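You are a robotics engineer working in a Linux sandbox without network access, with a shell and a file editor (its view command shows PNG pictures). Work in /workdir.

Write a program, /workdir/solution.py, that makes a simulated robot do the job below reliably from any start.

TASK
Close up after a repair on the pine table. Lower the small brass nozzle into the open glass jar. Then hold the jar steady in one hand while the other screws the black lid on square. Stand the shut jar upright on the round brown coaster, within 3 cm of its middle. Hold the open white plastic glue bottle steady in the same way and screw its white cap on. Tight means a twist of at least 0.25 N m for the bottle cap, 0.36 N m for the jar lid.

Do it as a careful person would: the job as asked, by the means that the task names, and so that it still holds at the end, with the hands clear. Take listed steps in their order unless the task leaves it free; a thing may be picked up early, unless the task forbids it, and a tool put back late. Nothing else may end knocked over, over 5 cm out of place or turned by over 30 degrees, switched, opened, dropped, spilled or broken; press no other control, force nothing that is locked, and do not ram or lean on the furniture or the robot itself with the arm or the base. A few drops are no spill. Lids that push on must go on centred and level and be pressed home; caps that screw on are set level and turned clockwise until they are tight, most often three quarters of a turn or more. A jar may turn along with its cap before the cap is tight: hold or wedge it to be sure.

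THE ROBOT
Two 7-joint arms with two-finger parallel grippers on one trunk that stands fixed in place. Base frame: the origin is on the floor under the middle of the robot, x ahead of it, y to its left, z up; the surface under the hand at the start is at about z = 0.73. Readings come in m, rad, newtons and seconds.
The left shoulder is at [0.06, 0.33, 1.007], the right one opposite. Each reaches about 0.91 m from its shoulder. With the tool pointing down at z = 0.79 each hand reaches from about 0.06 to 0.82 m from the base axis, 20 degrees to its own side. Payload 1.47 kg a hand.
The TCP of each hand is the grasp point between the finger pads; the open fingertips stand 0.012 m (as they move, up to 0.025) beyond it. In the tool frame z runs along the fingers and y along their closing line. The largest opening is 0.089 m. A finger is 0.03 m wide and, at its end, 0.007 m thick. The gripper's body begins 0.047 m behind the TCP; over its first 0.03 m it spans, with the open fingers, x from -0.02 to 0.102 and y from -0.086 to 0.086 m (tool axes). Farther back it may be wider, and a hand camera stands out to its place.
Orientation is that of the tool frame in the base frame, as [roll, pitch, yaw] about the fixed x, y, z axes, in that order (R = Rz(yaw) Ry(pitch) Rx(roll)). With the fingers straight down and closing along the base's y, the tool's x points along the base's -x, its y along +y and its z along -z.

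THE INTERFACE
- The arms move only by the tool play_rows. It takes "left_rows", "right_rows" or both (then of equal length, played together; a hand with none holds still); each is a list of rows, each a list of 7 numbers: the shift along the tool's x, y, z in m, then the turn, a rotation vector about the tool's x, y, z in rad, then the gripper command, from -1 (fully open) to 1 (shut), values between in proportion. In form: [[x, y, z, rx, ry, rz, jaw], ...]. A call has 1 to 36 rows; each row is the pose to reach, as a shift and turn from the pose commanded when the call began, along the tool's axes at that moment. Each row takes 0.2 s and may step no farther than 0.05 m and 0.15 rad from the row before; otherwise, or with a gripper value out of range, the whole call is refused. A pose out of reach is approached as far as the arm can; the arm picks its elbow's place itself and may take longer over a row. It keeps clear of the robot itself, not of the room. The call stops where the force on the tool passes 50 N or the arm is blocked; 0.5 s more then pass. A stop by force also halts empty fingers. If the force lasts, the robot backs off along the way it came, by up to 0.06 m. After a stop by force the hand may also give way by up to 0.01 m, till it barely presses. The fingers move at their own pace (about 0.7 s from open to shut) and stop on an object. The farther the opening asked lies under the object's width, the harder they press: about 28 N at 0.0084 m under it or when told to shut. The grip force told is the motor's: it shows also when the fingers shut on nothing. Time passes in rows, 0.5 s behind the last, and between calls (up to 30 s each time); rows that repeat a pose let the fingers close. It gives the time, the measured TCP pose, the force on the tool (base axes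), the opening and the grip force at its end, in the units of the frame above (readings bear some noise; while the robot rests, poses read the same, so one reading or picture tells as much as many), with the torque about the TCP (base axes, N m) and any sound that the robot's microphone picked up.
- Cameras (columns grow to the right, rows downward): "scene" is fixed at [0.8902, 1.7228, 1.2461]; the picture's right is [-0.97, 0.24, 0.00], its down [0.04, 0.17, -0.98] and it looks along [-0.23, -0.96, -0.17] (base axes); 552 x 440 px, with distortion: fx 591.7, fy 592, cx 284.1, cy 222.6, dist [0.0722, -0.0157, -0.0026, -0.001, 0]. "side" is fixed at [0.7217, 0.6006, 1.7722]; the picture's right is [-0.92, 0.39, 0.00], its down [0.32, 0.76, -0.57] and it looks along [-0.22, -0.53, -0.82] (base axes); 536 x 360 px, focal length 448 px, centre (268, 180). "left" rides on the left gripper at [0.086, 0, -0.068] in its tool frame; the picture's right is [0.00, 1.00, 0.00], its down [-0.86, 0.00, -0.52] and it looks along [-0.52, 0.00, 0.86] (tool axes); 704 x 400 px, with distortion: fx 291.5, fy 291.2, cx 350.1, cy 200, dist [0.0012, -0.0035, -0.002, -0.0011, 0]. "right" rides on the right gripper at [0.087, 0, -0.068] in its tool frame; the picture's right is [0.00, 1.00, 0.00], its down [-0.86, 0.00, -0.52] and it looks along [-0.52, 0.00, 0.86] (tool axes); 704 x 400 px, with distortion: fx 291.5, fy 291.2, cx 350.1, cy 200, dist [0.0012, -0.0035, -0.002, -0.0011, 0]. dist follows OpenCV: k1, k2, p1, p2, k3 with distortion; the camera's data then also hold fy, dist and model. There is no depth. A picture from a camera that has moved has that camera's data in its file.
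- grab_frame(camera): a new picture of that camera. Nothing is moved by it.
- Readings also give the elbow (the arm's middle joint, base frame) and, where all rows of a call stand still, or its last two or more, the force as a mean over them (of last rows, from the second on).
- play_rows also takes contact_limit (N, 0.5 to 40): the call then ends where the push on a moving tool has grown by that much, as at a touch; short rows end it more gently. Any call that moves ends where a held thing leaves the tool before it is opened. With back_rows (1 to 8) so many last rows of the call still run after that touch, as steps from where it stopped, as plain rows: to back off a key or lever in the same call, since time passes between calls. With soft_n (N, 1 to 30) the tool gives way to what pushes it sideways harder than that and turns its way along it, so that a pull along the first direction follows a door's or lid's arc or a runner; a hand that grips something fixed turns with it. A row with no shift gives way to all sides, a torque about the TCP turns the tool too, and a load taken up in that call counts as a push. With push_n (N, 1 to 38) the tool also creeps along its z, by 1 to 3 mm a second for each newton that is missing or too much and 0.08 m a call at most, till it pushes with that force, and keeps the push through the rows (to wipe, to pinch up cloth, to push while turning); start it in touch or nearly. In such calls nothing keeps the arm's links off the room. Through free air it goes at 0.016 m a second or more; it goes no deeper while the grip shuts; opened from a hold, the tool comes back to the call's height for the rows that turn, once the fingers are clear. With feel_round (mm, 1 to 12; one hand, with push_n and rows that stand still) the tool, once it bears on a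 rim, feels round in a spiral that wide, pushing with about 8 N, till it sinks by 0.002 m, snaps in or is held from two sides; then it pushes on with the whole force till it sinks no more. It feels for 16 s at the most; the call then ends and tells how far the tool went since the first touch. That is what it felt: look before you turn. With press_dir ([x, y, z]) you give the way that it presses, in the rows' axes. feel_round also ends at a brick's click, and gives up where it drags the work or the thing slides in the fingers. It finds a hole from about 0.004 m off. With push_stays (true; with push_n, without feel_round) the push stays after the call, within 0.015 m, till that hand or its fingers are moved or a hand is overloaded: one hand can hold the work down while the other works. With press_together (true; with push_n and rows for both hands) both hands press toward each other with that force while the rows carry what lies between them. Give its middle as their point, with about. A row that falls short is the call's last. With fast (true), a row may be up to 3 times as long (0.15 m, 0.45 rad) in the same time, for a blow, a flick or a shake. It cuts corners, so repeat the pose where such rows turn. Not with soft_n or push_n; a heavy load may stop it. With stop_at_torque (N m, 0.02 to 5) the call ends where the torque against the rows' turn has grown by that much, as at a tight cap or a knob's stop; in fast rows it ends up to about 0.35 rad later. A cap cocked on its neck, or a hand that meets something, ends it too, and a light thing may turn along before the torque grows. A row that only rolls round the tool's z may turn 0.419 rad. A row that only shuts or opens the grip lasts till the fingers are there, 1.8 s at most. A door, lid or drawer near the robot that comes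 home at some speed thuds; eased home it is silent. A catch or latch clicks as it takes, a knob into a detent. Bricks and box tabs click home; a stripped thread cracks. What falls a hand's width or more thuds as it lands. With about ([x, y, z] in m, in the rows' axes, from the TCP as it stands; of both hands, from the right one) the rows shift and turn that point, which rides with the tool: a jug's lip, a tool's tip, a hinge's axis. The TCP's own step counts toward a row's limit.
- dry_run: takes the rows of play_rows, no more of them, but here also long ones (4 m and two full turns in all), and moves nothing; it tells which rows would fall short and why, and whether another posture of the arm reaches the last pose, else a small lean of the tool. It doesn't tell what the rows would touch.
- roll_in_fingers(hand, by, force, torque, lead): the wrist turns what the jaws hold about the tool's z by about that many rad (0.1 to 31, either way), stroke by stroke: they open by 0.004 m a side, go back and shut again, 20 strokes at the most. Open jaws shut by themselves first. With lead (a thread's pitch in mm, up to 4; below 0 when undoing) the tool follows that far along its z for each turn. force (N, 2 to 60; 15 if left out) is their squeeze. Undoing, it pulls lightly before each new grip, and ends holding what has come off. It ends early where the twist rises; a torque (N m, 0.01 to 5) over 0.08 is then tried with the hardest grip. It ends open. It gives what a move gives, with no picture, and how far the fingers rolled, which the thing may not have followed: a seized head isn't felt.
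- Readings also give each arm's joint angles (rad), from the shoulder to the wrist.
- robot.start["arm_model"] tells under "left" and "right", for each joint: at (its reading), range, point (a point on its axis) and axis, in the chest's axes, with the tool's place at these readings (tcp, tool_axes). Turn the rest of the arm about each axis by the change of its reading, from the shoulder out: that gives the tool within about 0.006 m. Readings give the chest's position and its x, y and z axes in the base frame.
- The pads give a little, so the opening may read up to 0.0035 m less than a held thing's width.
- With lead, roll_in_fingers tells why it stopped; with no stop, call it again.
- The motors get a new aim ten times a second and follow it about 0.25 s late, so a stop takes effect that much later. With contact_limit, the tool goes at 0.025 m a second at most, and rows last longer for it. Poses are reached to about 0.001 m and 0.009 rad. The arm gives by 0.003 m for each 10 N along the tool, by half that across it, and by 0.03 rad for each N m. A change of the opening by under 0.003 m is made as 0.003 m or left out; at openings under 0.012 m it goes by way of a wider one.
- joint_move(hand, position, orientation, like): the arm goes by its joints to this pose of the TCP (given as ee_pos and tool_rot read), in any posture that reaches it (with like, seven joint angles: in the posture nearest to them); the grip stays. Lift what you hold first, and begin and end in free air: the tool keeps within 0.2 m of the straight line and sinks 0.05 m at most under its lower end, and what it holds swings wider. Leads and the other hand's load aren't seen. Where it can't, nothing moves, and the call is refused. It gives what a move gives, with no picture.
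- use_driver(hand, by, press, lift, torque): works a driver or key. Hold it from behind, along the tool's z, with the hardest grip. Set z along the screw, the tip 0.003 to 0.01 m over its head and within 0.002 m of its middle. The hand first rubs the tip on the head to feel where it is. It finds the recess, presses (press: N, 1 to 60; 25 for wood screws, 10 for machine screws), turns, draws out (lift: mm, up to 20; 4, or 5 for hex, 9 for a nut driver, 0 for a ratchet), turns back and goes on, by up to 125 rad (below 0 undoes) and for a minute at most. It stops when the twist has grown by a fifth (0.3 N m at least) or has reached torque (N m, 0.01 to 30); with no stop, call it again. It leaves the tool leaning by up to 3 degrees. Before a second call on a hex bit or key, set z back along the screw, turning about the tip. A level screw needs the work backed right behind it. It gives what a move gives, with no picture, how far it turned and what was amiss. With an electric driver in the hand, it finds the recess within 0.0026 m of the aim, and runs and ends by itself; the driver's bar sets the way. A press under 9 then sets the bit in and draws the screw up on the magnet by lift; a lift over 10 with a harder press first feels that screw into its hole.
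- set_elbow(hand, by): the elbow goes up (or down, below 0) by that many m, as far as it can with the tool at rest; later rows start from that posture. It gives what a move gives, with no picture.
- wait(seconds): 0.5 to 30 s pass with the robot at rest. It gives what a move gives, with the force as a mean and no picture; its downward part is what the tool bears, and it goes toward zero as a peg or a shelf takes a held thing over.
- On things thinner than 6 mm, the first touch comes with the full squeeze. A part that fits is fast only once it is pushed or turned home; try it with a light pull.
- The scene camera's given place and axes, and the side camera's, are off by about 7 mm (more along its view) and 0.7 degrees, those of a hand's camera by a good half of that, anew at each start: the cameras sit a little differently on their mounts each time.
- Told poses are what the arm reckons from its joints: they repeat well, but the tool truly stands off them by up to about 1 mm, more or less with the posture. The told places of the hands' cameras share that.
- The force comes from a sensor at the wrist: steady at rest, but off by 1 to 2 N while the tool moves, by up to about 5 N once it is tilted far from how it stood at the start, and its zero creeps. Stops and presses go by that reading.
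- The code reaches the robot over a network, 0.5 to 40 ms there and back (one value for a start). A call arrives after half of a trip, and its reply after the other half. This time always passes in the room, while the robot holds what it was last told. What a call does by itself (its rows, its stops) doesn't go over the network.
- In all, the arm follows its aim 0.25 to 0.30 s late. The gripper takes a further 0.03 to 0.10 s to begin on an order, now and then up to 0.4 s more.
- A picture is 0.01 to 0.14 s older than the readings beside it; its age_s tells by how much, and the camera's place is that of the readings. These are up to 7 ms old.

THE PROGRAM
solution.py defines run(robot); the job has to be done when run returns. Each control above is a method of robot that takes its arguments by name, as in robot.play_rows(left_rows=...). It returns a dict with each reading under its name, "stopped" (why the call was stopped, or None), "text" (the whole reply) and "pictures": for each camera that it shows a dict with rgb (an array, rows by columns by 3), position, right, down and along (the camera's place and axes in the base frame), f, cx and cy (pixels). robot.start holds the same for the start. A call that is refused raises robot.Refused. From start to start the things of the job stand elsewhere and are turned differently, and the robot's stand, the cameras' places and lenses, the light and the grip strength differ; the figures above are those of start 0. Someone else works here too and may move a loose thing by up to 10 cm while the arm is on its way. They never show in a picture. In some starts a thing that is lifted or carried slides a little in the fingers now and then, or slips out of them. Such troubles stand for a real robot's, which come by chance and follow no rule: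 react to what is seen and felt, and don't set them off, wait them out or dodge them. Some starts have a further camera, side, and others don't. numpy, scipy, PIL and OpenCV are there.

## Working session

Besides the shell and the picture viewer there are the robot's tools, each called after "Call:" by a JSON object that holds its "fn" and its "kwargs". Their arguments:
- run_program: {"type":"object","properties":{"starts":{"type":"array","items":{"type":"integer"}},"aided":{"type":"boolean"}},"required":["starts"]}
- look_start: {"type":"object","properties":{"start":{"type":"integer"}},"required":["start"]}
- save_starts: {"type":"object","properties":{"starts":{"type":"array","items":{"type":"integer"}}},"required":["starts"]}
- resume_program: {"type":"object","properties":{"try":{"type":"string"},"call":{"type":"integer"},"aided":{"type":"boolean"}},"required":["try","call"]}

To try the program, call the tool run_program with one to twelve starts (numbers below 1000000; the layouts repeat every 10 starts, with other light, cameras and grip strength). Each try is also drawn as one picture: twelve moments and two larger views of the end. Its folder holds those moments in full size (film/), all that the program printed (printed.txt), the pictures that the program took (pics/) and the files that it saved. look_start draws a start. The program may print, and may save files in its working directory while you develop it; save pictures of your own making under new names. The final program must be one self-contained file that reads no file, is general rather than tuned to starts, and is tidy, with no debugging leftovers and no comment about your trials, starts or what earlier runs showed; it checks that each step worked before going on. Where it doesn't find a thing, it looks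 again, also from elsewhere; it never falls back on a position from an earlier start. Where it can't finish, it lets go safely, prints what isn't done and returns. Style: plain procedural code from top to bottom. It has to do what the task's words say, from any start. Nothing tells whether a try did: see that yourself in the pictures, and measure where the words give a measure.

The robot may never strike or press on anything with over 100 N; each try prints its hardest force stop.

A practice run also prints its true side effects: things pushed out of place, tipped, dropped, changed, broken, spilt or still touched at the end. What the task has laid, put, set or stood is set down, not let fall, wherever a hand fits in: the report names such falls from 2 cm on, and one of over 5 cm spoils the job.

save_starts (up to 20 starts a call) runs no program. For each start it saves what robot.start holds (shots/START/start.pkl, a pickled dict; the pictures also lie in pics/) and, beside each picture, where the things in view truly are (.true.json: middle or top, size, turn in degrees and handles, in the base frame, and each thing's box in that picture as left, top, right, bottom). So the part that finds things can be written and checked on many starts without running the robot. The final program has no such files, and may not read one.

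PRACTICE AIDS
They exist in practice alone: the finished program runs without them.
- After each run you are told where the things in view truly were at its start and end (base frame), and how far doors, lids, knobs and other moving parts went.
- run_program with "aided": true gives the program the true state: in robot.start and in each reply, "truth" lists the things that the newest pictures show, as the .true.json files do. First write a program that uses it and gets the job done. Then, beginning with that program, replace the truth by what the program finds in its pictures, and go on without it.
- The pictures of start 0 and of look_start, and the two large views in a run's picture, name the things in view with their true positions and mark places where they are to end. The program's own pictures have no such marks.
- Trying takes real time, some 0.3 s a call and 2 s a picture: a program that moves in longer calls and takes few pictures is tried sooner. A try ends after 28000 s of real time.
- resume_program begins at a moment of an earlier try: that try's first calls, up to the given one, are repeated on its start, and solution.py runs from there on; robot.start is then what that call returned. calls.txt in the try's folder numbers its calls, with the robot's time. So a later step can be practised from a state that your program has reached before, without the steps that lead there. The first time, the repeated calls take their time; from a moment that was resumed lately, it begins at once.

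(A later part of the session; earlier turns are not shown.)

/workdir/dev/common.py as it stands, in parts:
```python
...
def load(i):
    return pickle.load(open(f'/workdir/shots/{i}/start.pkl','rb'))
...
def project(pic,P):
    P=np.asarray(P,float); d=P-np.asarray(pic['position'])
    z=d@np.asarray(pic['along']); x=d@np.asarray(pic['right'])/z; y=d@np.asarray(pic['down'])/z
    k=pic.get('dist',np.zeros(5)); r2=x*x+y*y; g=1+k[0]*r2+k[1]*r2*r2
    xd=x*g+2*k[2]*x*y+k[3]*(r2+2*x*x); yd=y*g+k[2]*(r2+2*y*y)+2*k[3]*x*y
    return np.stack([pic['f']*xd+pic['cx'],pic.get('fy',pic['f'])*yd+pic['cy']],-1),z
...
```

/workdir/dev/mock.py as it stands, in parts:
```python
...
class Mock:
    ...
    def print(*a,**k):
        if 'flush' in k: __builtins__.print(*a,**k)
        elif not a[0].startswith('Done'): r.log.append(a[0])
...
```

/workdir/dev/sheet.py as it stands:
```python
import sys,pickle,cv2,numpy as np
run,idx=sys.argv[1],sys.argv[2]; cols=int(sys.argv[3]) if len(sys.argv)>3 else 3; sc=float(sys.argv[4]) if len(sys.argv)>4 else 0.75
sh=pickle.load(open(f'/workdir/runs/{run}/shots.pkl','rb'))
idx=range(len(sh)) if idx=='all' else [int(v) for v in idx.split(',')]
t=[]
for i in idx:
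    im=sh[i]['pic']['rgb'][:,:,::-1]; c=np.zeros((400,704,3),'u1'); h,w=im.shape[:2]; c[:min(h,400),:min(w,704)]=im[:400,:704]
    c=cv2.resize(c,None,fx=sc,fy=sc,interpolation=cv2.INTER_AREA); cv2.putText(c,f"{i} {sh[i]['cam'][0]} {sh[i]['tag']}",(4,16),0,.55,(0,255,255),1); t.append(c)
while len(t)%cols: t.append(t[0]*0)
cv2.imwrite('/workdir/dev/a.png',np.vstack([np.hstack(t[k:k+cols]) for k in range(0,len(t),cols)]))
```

Call:
{"fn": "run_program", "kwargs": {"starts": [2], "aided": true}}

```text
start 2: the program ran to its end; ended at 379 s after 244 calls; force stops 0; side effects: none; picture: runs/012_start2/film.png
truly, at the start (base frame, m): spray nozzle middle [0.522, -0.328, 0.751], turned 75.0 degrees; jar of fittings middle [0.35, -0.053, 0.779], turned 160.0 degrees; coaster middle [0.774, -0.378, 0.734], turned -144.0 degrees; wood glue bottle middle [0.414, 0.219, 0.799], turned -18.0 degrees; jar lid middle [0.34, 0.065, 0.737], turned -90.0 degrees; bottle cap middle [0.34, 0.265, 0.738], turned -90.0 degrees; laptop z key middle [0.645, 0.088, 0.747], slid to -0.0 (shut 0.0, open 0.002); laptop x key middle [0.645, 0.069, 0.747], slid to -0.0 (shut 0.0, open 0.002); laptop c key middle [0.645, 0.05, 0.747], slid to -0.0 (shut 0.0, open 0.002); laptop a key middle [0.664, 0.093, 0.747], slid to -0.0 (shut 0.0, open 0.002); laptop s key middle [0.664, 0.074, 0.747], slid to -0.0 (shut 0.0, open 0.002); laptop v key middle [0.646, 0.031, 0.747], slid to -0.0 (shut 0.0, open 0.002); laptop space bar middle [0.627, 0.002, 0.747], slid to -0.0 (shut 0.0, open 0.002); laptop d key middle [0.664, 0.055, 0.747], slid to -0.0 (shut 0.0, open 0.002); laptop b key middle [0.646, 0.012, 0.747], slid to -0.0 (shut 0.0, open 0.002); laptop q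 key middle [0.683, 0.098, 0.747], slid to -0.0 (shut 0.0, open 0.002)
truly, at the end (base frame, m): spray nozzle middle [0.78, -0.394, 0.763], turned 138.0 degrees; jar of fittings middle [0.775, -0.378, 0.787], turned -171.0 degrees; coaster middle [0.774, -0.378, 0.734], turned -144.0 degrees; wood glue bottle middle [0.414, 0.219, 0.799], turned -19.0 degrees; bottle cap middle [0.414, 0.219, 0.864], turned -80.0 degrees
truly, parts that move: laptop z key slides from 0 (shut) to 2 (open) mm: -0 at the start, -0 to -0 on the way, -0 at the end; laptop x key slides from 0 (shut) to 2 (open) mm: -0 at the start, -0 to -0 on the way, -0 at the end; laptop c key slides from 0 (shut) to 2 (open) mm: -0 at the start, -0 to -0 on the way, -0 at the end; laptop a key slides from 0 (shut) to 2 (open) mm: -0 at the start, -0 to -0 on the way, -0 at the end; laptop s key slides from 0 (shut) to 2 (open) mm: -0 at the start, -0 to -0 on the way, -0 at the end; laptop v key slides from 0 (shut) to 2 (open) mm: -0 at the start, -0 to -0 on the way, -0 at the end; laptop space bar slides from 0 (shut) to 2 (open) mm: -0 at the start, -0 to -0 on the way, -0 at the end; laptop d key slides from 0 (shut) to 2 (open) mm: -0 at the start, -0 to -0 on the way, -0 at the end
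.0 cpu 0.0 p=[0.4144, 0.2193, 0.8854] F=[-0.4, -0.6, 1.1] Tz=-0.03 o=0.0364 
[352]      turn 2.10 {'push_n': 4, 'stop_at_torque': 0.14} z=0.884 yaw=-0.527 F=[-0.3, -0.9, 3.3] Tz=0.03 dq=[ 0.24 -0.01 -0.36  0.01  0.25 -0.02  1.97] 
[353]   let_go right -> 0.0464 cpu 0.0 p=[0.414, 0.2191, 0.8822] F=[-0.3, -0.5, 0.7] Tz=0.0 o=0.0464 
[356]      turn -2.10 {} z=0.8846 yaw=1.575 F=[-0.3, -0.4, 0.6] Tz=0.0 dq=[-0.25  0.01  0.38 -0.01 -0.29  0.02 -1.95] 
[360]   squeeze right cap ->  cpu 0.0 p=[0.414, 0.2183, 0.8855] F=[-0.1, -0.3, 0.6] Tz=-0.01 o=0.0364 
[360]  regrip cap -> -0.01 cpu 0.0 p=[0.414, 0.2183, 0.8855] F=[-0.1, -0.3, 0.6] Tz=-0.01 o=0.0364 
[362]      turn 2.10 {'push_n': 4, 'stop_at_torque': 0.14} z=0.8854 yaw=1.396 F=[0.5, -0.9, 1.3] Tz=-0.21 dq=[ 0.02  0.   -0.03 -0.01  0.02  0.    0.17] stopped in row 3 (right hand): the torque grew by the amount asked; the commande
[362]      turn 0.05 {} z=0.8854 yaw=1.363 F=[-0.1, -0.9, 0.4] Tz=0.21 dq=[ 0.    0.   -0.01  0.    0.01  0.    0.03] 
[363]      turn 0.05 {} z=0.8854 yaw=1.316 F=[-0.3, -0.7, 0.4] Tz=0.25 dq=[ 0.01 -0.   -0.01  0.    0.01  0.    0.04] 
[364]      turn 0.05 {} z=0.8854 yaw=1.267 F=[-0.4, -0.8, 0.7] Tz=0.3 dq=[ 0.01  0.   -0.01  0.    0.01  0.    0.04] 
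[365]      turn 0.05 {} z=0.8853 yaw=1.217 F=[-0.2, -1.1, 0.5] Tz=0.36 dq=[ 0.01 -0.   -0.01  0.    0.    0.    0.05] 
[365] screw bottle -> 4.5494 cpu 0.1 p=[0.4132, 0.2189, 0.8853] F=[-0.2, -1.1, 0.5] Tz=0.36 o=0.0364 
[366] let_go right -> 0.0464 cpu 0.0 p=[0.4144, 0.219, 0.8856] F=[-0.4, -0.5, 0.4] Tz=0.0 o=0.0464 
[368]      turn -0.36 {} z=0.9007 yaw=1.571 F=[-0.5, -0.5, 1.0] Tz=-0.01 dq=[-0.05 -0.01  0.07 -0.03 -0.04  0.04 -0.34] 
[369] back_out  ->  cpu 0.0 p=[0.4128, 0.2196, 0.9594] F=[-0.5, -0.1, 0.3] Tz=-0.01 o=0.0464 
[372]        jm right move 1.12 off 0.01 dt 2.5 p=[0.3667, -0.218, 1.0666]
[373]        jm right move 0.43 off 0.00 dt 1.2 p=[0.2999, -0.3099, 1.0403]
[374] let_go left -> 0.0734 cpu 0.0 p=[0.4197, 0.2254, 0.8111] F=[0.1, 0.2, -1.0] Tz=-0.02 o=0.0734 
[376] back_out  ->  cpu 0.0 p=[0.4484, 0.253, 0.9008] F=[0.0, 0.2, -1.0] Tz=0.0 o=0.0734 
Done: screw the cap on the bottle.
[379]        jm left move 1.44 off 0.00 dt 2.6 p=[0.2998, 0.4499, 1.0397]
{'nozzle': ([0.78, -0.394, 0.763], 138.0, 0), 'jar': ([0.775, -0.378, 0.787], -171.0, 0), 'coaster': ([0.774, -0.378, 0.734], -144.0, 0), 'bottle': ([0.414, 0.219, 0.799], -18.0, 0), 'lid': ([0.351, -0.053, 0.824], 72.0, 0), 'cap': ([0.414, 0.218, 0.942], -180.0, 0)}
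```

```bash
cd /workdir; grep -v " jm " runs/012_start2/printed.txt | cut -c1-230 | sed 's/cpu 0.0 //; s/stopped in row/STOP/' | head -150
```

```text
[37] survey  ->  cpu 3.0
[37]  nozzle_options nozzle -> 80 cpu 1.6
[48]  touch_down right -> -0.0003 p=[0.5217, -0.328, 0.8267] F=[-0.5, -0.2, 0.0] Tz=0.0 o=0.0436 
[51] reach nozzle nozzle_options ->  cpu 1.7
[55]   touch_down right -> -0.0005 p=[0.5225, -0.3277, 0.7765] F=[-0.5, -0.3, 0.1] Tz=0.0 o=0.0436 
[58]   squeeze right nozzle ->  p=[0.5214, -0.3277, 0.778] F=[-0.4, -0.4, 0.0] Tz=-0.01 o=0.0158 
[58]  grasp nozzle ->  p=[0.5214, -0.3277, 0.778] F=[-0.4, -0.4, 0.0] Tz=-0.01 o=0.0158 
[59] take nozzle ->  p=[0.5219, -0.3282, 0.827] F=[-0.2, -0.1, 0.0] Tz=0.0 o=0.0158 
[68]  touch_down right -> -0.0002 p=[0.3504, -0.0528, 0.8948] F=[-0.2, -0.4, 0.0] Tz=0.0 o=0.0158 
[71] reach jar mouth_options right ->  cpu 1.0 p=[0.3505, -0.0528, 0.8946] F=[-0.7, -0.1, -0.2] Tz=0.0 o=0.0158 
[75] touch_down right -> -0.0003 p=[0.3501, -0.0533, 0.8467] F=[-0.5, 0.0, 0.1] Tz=0.0 o=0.0158 
[76] let_go right -> 0.0205 p=[0.35, -0.0533, 0.8463] F=[-0.8, -0.4, -0.4] Tz=0.01 o=0.0205 
[80] back_out  ->  p=[0.3511, -0.0535, 0.9297] F=[-0.4, -0.2, 0.6] Tz=-0.01 o=0.0 
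Done: lower the nozzle into the jar.
[82]  hold_options jar -> 3 cpu 8.0
[100]  touch_down right -> 0.0001 p=[0.3578, -0.0547, 0.8298] F=[0.0, 0.1, -0.5] Tz=0.04 o=0.0875 
[102] reach jar hold_options ->  cpu 8.2
[105]  touch_down right -> 0.0 p=[0.3573, -0.0549, 0.7897] F=[0.3, -0.3, -0.2] Tz=0.01 o=0.0875 
[108]  squeeze right jar ->  p=[0.3569, -0.0552, 0.7896] F=[-0.2, -0.4, 0.3] Tz=-0.01 o=0.0652 
[108] grasp jar ->  p=[0.3569, -0.0552, 0.7896] F=[-0.2, -0.4, 0.3] Tz=-0.01 o=0.0652 
[125]  touch_down left -> -0.0 p=[0.34, 0.0649, 0.8036] F=[0.0, 0.0, 0.0] Tz=0.01 o=0.0781 
[126] reach lid pick_options left ->  cpu 1.9 p=[0.3402, 0.0649, 0.8039] F=[-0.1, -0.1, 0.0] Tz=0.0 o=0.0781 
[130]   touch_down left -> -0.0001 p=[0.3399, 0.0649, 0.7535] F=[0.1, -0.2, -0.1] Tz=0.01 o=0.0781 
[133]   squeeze left lid ->  p=[0.3397, 0.0649, 0.7536] F=[-0.1, -0.1, 0.0] Tz=0.01 o=0.0554 
[133]  grasp lid ->  p=[0.3397, 0.0649, 0.7536] F=[-0.1, -0.1, 0.0] Tz=0.01 o=0.0554 
[134] take lid ->  p=[0.3395, 0.0653, 0.8046] F=[0.0, -0.1, 0.0] Tz=0.0 o=0.0554 
[143] reach jar turn_options left ->  cpu 1.3 p=[0.3497, -0.0528, 0.8577] F=[0.1, 0.0, 0.0] Tz=0.0 o=0.0554 
[146]  touch_down left -> 0.0004 p=[0.3502, -0.0531, 0.843] F=[-0.1, 0.3, 0.9] Tz=0.0 o=0.0554 STOP 7 (left hand): the force on the tool changed by as much
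[146] set_on jar ->  p=[0.3502, -0.0531, 0.843] F=[-0.1, 0.3, 0.9] Tz=0.0 o=0.0554 STOP 7 (left hand): the force on the tool changed by as much
[147]   let_go left -> 0.0659 p=[0.3501, -0.0529, 0.8429] F=[-0.1, -0.2, 0.1] Tz=0.01 o=0.0659 
[152]   squeeze left lid ->  p=[0.3507, -0.0529, 0.8425] F=[0.1, 0.5, 0.2] Tz=0.01 o=0.0562 
[152]  regrip lid -> 0.0 p=[0.3507, -0.0529, 0.8425] F=[0.1, 0.5, 0.2] Tz=0.01 o=0.0562 
[156]      turn 1.91 {'push_n': 4, 'stop_at_torque': 0.14} z=0.8411 yaw=1.761 F=[0.2, -2.5, 2.3] Tz=0.04 dq=[-0.01  0.2   0.09 -0.02 -0.15  0.16 -1.83] 
[158]   let_go left -> 0.0659 p=[0.3502, -0.0528, 0.8396] F=[0.0, -0.1, 0.0] Tz=0.01 o=0.0659 
[161]      turn -1.90 {} z=0.8422 yaw=-2.618 F=[0.0, -0.1, -0.1] Tz=-0.01 dq=[ 0.02 -0.27 -0.13  0.02  0.21 -0.21  1.8 ] 
[164]   squeeze left lid ->  p=[0.3508, -0.0525, 0.8428] F=[0.0, -0.5, 0.2] Tz=0.0 o=0.0562 
[164]  regrip lid -> 0.0 p=[0.3508, -0.0525, 0.8428] F=[0.0, -0.5, 0.2] Tz=0.0 o=0.0562 
[169]      turn 1.91 {'push_n': 4, 'stop_at_torque': 0.14} z=0.8417 yaw=1.759 F=[-0.6, -2.3, 4.3] Tz=0.06 dq=[-0.02  0.23  0.11 -0.02 -0.18  0.18 -1.81] 
[172]   let_go left -> 0.0659 p=[0.3503, -0.0537, 0.8417] F=[-0.1, -0.1, -0.1] Tz=0.01 o=0.0659 
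[175]      turn -1.91 {} z=0.8399 yaw=-2.62 F=[0.0, 0.1, 0.1] Tz=0.0 dq=[ 0.03 -0.28 -0.15  0.02  0.23 -0.22  1.78] 
[177]   squeeze left lid ->  p=[0.3503, -0.0532, 0.8425] F=[0.0, 0.3, 0.1] Tz=0.0 o=0.0554 
[177]  regrip lid -> 0.0 p=[0.3503, -0.0532, 0.8425] F=[0.0, 0.3, 0.1] Tz=0.0 o=0.0554 
[179]      turn 1.91 {'push_n': 4, 'stop_at_torque': 0.14} z=0.8422 yaw=-3.11 F=[0.0, -0.4, 0.2] Tz=-0.13 dq=[-0.01  0.07  0.04 -0.01 -0.06  0.05 -0.46] STOP 5 (left hand): the torque grew by the amount asked; the comman
[180]      turn 0.05 {} z=0.8422 yaw=3.13 F=[-0.2, 0.0, 0.0] Tz=0.23 dq=[-0.    0.01  0.    0.   -0.    0.   -0.04] 
[181]      turn 0.05 {} z=0.8421 yaw=3.086 F=[-0.2, 0.0, 0.4] Tz=0.27 dq=[ 0.    0.01  0.    0.   -0.01  0.   -0.04] 
[182]      turn 0.05 {} z=0.8421 yaw=3.039 F=[-0.6, 0.5, 0.5] Tz=0.36 dq=[-0.    0.01  0.   -0.   -0.01  0.01 -0.04] 
[183]      turn 0.05 {} z=0.8421 yaw=2.99 F=[-0.5, 0.1, 0.0] Tz=0.44 dq=[ 0.    0.01  0.   -0.   -0.01  0.   -0.04] 
[184]      turn 0.05 {} z=0.842 yaw=2.941 F=[-0.5, 0.0, 0.0] Tz=0.49 dq=[-0.    0.01  0.    0.   -0.01  0.01 -0.05] 
[184] screw jar -> 4.5346 cpu 0.1 p=[0.3509, -0.0532, 0.842] F=[-0.5, 0.0, 0.0] Tz=0.49 o=0.0554 
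[185] let_go left -> 0.0655 p=[0.3507, -0.0532, 0.8421] F=[0.0, -0.1, -0.1] Tz=0.01 o=0.0655 
[187]      turn -0.74 {} z=0.8575 yaw=-2.618 F=[0.0, -0.2, -0.1] Tz=0.01 dq=[ 0.   -0.15 -0.03  0.    0.14 -0.07  0.67] 
[188] back_out  ->  p=[0.3504, -0.0528, 0.9183] F=[0.0, -0.3, 0.5] Tz=0.0 o=0.0655 
[195] let_go right -> 0.0878 p=[0.3573, -0.0554, 0.79] F=[-0.3, -0.3, -0.2] Tz=-0.03 o=0.0878 
[197] back_out  ->  p=[0.3958, -0.0653, 0.8796] F=[-0.9, -0.2, 0.1] Tz=-0.03 o=0.0878 
Done: screw the lid on the jar.
[197]  shifting_options jar  coaster -> 1 cpu 1.4
[214]  touch_down right -> 0.0003 p=[0.3486, -0.0452, 0.83] F=[-1.6, -0.5, 0.0] Tz=0.31 o=0.0878 
[217] reach jar shifting_options  coaster ->  cpu 1.6
[220]   touch_down right -> 0.0002 p=[0.3485, -0.0448, 0.7899] F=[-1.4, -0.3, 0.3] Tz=0.27 o=0.0878 
[224]   squeeze right jar ->  p=[0.3482, -0.0459, 0.7895] F=[-1.2, 0.2, -0.1] Tz=0.27 o=0.0652 
[224]  grasp jar ->  p=[0.3482, -0.0459, 0.7895] F=[-1.2, 0.2, -0.1] Tz=0.27 o=0.0652 
[225] take jar ->  p=[0.3495, -0.0452, 0.8291] F=[-1.5, -0.4, -3.8] Tz=0.27 o=0.0652 
[237]  touch_down right -> -0.0003 p=[0.7695, -0.3728, 0.7974] F=[-1.8, -1.1, -0.7] Tz=0.31 o=0.0652 STOP 8 (right hand): the force on the tool changed by as muc
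[238]  let_go right -> 0.0767 p=[0.7682, -0.3726, 0.7974] F=[-1.5, -0.5, -0.3] Tz=0.24 o=0.0767 
[238] set_down jar ->  p=[0.7682, -0.3726, 0.7974] F=[-1.5, -0.5, -0.3] Tz=0.24 o=0.0767 
[241] back_out  ->  p=[0.7689, -0.3713, 0.9078] F=[-1.5, -0.4, -0.5] Tz=0.23 o=0.0767 
Done: stand the jar on the coaster.
[247]  hold_options bottle -> 4 cpu 14.9
   moved jar [ 0.774 -0.378  0.738] [ 0.775 -0.378  0.73 ]
[268]  hold_options bottle -> 4 cpu 10.5
[287]  touch_down left -> 0.0004 p=[0.4196, 0.2239, 0.8511] F=[0.2, 0.1, -0.8] Tz=-0.04 o=0.0734 
[290] reach bottle hold_options ->  cpu 25.7
[293]  touch_down left -> 0.0003 p=[0.4197, 0.2245, 0.811] F=[0.2, 0.2, -1.0] Tz=-0.02 o=0.0734 
[295]  squeeze left bottle ->  p=[0.4198, 0.2246, 0.8109] F=[0.2, 0.3, -0.9] Tz=-0.03 o=0.0493 
[295] grasp bottle ->  p=[0.4198, 0.2246, 0.8109] F=[0.2, 0.3, -0.9] Tz=-0.03 o=0.0493 
[308]  touch_down right -> 0.0008 p=[0.3406, 0.2653, 0.807] F=[-0.5, -0.7, 0.5] Tz=0.0 o=0.0587 
[311] reach cap pick_options right ->  cpu 0.7 p=[0.3393, 0.2644, 0.806] F=[-0.7, -0.5, 0.5] Tz=0.0 o=0.0587 
[315]   touch_down right -> -0.0001 p=[0.3399, 0.2652, 0.7561] F=[-0.7, -0.7, 0.7] Tz=0.0 o=0.0587 
[317]   squeeze right cap ->  p=[0.3398, 0.2653, 0.7563] F=[-0.4, -0.4, 0.6] Tz=0.0 o=0.0367 
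[317]  grasp cap ->  p=[0.3398, 0.2653, 0.7563] F=[-0.4, -0.4, 0.6] Tz=0.0 o=0.0367 
[318] take cap ->  p=[0.3405, 0.2645, 0.8061] F=[-0.6, -0.6, 0.8] Tz=0.0 o=0.0367 
[329] reach bottle turn_options right ->  cpu 1.3 p=[0.4136, 0.2187, 0.9002] F=[-0.9, -0.6, 0.6] Tz=0.0 o=0.0367 
[332]  touch_down right -> -0.0004 p=[0.4143, 0.2193, 0.8848] F=[-0.4, -0.6, 0.7] Tz=0.01 o=0.0367 STOP 8 (right hand): the force on the tool changed by as muc
[332] set_on bottle ->  p=[0.4143, 0.2193, 0.8848] F=[-0.4, -0.6, 0.7] Tz=0.01 o=0.0367 STOP 8 (right hand): the force on the tool changed by as muc
[333]   let_go right -> 0.0468 p=[0.4143, 0.2194, 0.8848] F=[-0.2, -0.2, 0.4] Tz=0.0 o=0.0468 
[335]   squeeze right cap ->  p=[0.4143, 0.2194, 0.8848] F=[-0.4, -0.1, 0.7] Tz=0.0 o=0.0367 
[335]  regrip cap -> 0.0 p=[0.4143, 0.2194, 0.8848] F=[-0.4, -0.1, 0.7] Tz=0.0 o=0.0367 
[339]      turn 2.10 {'push_n': 4, 'stop_at_torque': 0.14} z=0.8833 yaw=-0.527 F=[-1.5, -1.6, 3.7] Tz=0.04 dq=[ 0.23  0.   -0.35  0.    0.25 -0.    1.97] 
[341]   let_go right -> 0.0468 p=[0.4144, 0.219, 0.8815] F=[-1.0, -0.3, 0.5] Tz=0.0 o=0.0468 
[344]      turn -2.10 {} z=0.8845 yaw=1.571 F=[-0.3, -0.2, 0.6] Tz=0.0 dq=[-0.26 -0.    0.39  0.   -0.29  0.   -1.95] 
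[348]   squeeze right cap ->  p=[0.4144, 0.2193, 0.8854] F=[-0.4, -0.6, 1.1] Tz=-0.03 o=0.0364 
[348]  regrip cap -> 0.0 p=[0.4144, 0.2193, 0.8854] F=[-0.4, -0.6, 1.1] Tz=-0.03 o=0.0364 
[352]      turn 2.10 {'push_n': 4, 'stop_at_torque': 0.14} z=0.884 yaw=-0.527 F=[-0.3, -0.9, 3.3] Tz=0.03 dq=[ 0.24 -0.01 -0.36  0.01  0.25 -0.02  1.97] 
[353]   let_go right -> 0.0464 p=[0.414, 0.2191, 0.8822] F=[-0.3, -0.5, 0.7] Tz=0.0 o=0.0464 
[356]      turn -2.10 {} z=0.8846 yaw=1.575 F=[-0.3, -0.4, 0.6] Tz=0.0 dq=[-0.25  0.01  0.38 -0.01 -0.29  0.02 -1.95] 
[360]   squeeze right cap ->  p=[0.414, 0.2183, 0.8855] F=[-0.1, -0.3, 0.6] Tz=-0.01 o=0.0364 
[360]  regrip cap -> -0.01 p=[0.414, 0.2183, 0.8855] F=[-0.1, -0.3, 0.6] Tz=-0.01 o=0.0364 
[362]      turn 2.10 {'push_n': 4, 'stop_at_torque': 0.14} z=0.8854 yaw=1.396 F=[0.5, -0.9, 1.3] Tz=-0.21 dq=[ 0.02  0.   -0.03 -0.01  0.02  0.    0.17] STOP 3 (right hand): the torque grew by the amount asked; the comma
[362]      turn 0.05 {} z=0.8854 yaw=1.363 F=[-0.1, -0.9, 0.4] Tz=0.21 dq=[ 0.    0.   -0.01  0.    0.01  0.    0.03] 
[363]      turn 0.05 {} z=0.8854 yaw=1.316 F=[-0.3, -0.7, 0.4] Tz=0.25 dq=[ 0.01 -0.   -0.01  0.    0.01  0.    0.04] 
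[364]      turn 0.05 {} z=0.8854 yaw=1.267 F=[-0.4, -0.8, 0.7] Tz=0.3 dq=[ 0.01  0.   -0.01  0.    0.01  0.    0.04] 
[365]      turn 0.05 {} z=0.8853 yaw=1.217 F=[-0.2, -1.1, 0.5] Tz=0.36 dq=[ 0.01 -0.   -0.01  0.    0.    0.    0.05] 
[365] screw bottle -> 4.5494 cpu 0.1 p=[0.4132, 0.2189, 0.8853] F=[-0.2, -1.1, 0.5] Tz=0.36 o=0.0364 
[366] let_go right -> 0.0464 p=[0.4144, 0.219, 0.8856] F=[-0.4, -0.5, 0.4] Tz=0.0 o=0.0464 
[368]      turn -0.36 {} z=0.9007 yaw=1.571 F=[-0.5, -0.5, 1.0] Tz=-0.01 dq=[-0.05 -0.01  0.07 -0.03 -0.04  0.04 -0.34] 
[369] back_out  ->  p=[0.4128, 0.2196, 0.9594] F=[-0.5, -0.1, 0.3] Tz=-0.01 o=0.0464 
[374] let_go left -> 0.0734 p=[0.4197, 0.2254, 0.8111] F=[0.1, 0.2, -1.0] Tz=-0.02 o=0.0734 
[376] back_out  ->  p=[0.4484, 0.253, 0.9008] F=[0.0, 0.2, -1.0] Tz=0.0 o=0.0734 
Done: screw the cap on the bottle.
{'nozzle': ([0.78, -0.394, 0.763], 138.0, 0), 'jar': ([0.775, -0.378, 0.787], -171.0, 0), 'coaster': ([0.774, -0.378, 0.734], -144.0, 0), 'bottle': ([0.414, 0.219, 0.799], -18.0, 0), 'lid': ([0.351, -0.053, 0.824], 72.0, 0), 'cap'
```

View /workdir/runs/012_start2/film.png

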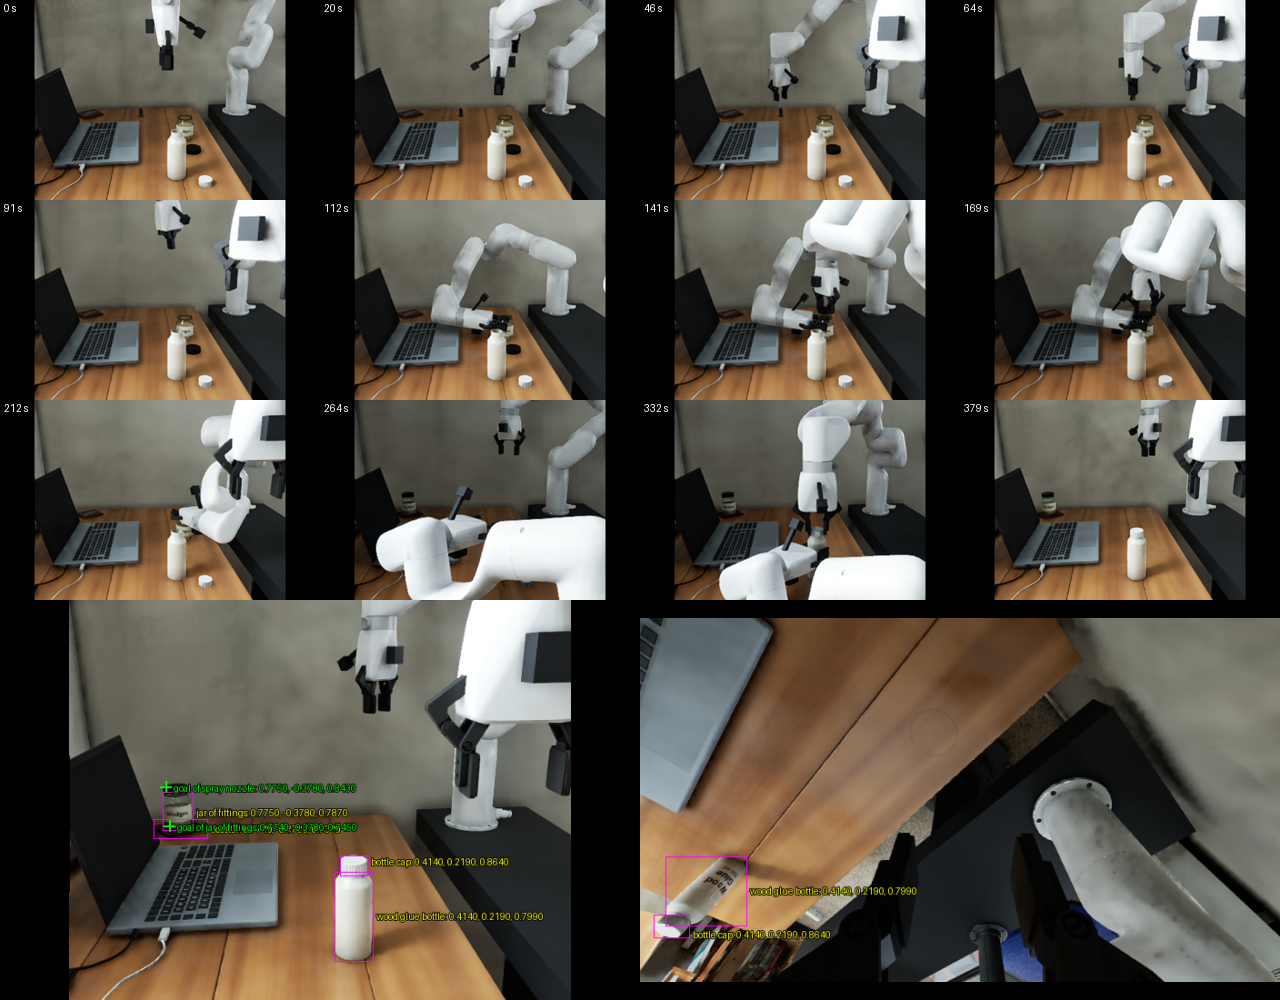

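```bash
cd /workdir; python dev/sheet.py 012_start2 all 4 0.55; python -c "
import cv2; print(cv2.imread('dev/a.png').shape)"
```

```text
(1540, 1548, 3)
```

View /workdir/dev/a.png

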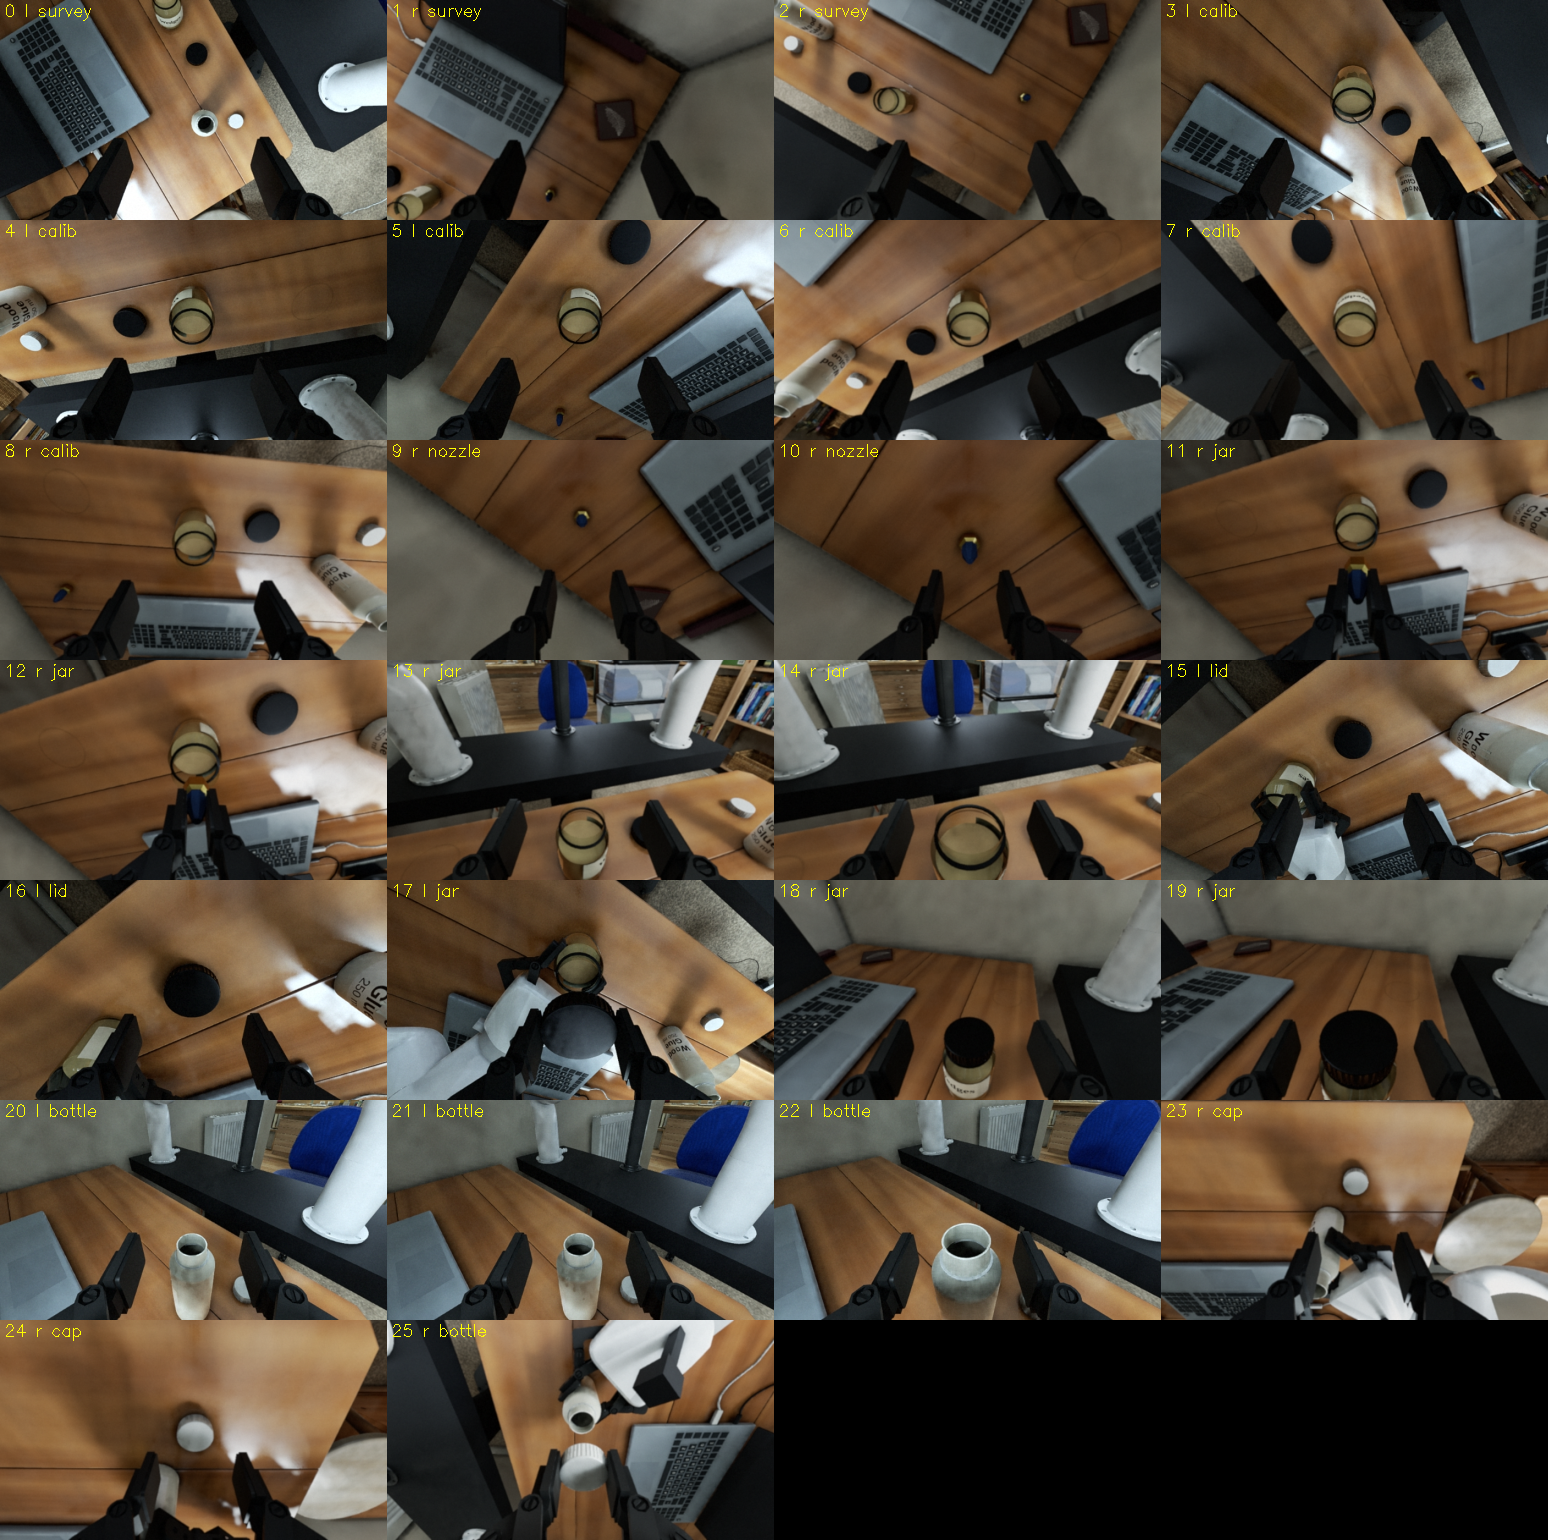

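```bash
cd /workdir; cat > dev/zoom.py <<'E'
import pickle,sys,cv2,numpy as np
sys.path.insert(0,'/workdir/dev')
from common import *
t=[]
for spec in sys.argv[2:]:
    run,i,name=spec.split(':')[:3]
    s=pickle.load(open(glob.glob(f'/workdir/runs/{run}_*/shots.pkl')[0],'rb'))[int(i)]; c=np.array(s['truth'][name]['centre'])
    c[2]+={'jar':.03,'bottle':.05}.get(name,0)
    (u,v),z=project(s['pic'],c); h=int(291/z*{'coaster':.09,'nozzle':.035,'cap':.035}.get(name,.055))
    im=cv2.getRectSubPix(s['pic']['rgb'],(2*h,2*h),(u,v))[:,:,::-1]
    im=cv2.resize(im,(300,300),interpolation=cv2.INTER_CUBIC); im=((im/255.)**.75*255).astype('u1'); cv2.putText(im,spec,(4,16),0,.5,(0,255,255),1); t.append(im)
n=int(sys.argv[1])
while len(t)%n: t.append(t[0]*0)
cv2.imwrite('/workdir/dev/a.png',np.vstack([np.hstack(t[k:k+n]) for k in range(0,len(t),n)]))
E
python dev/zoom.py 5 012:2:jar 012:4:jar 012:12:jar 012:13:jar 012:14:jar 012:17:jar 011:3:jar 011:6:jar 012:18:jar 012:19:jar 012:0:bottle 012:21:bottle 012:22:bottle 012:25:bottle 011:0:bottle 012:16:lid 012:24:cap 012:1:coaster 011:1:coaster 012:2:nozzle
```

```text
(no output)
```

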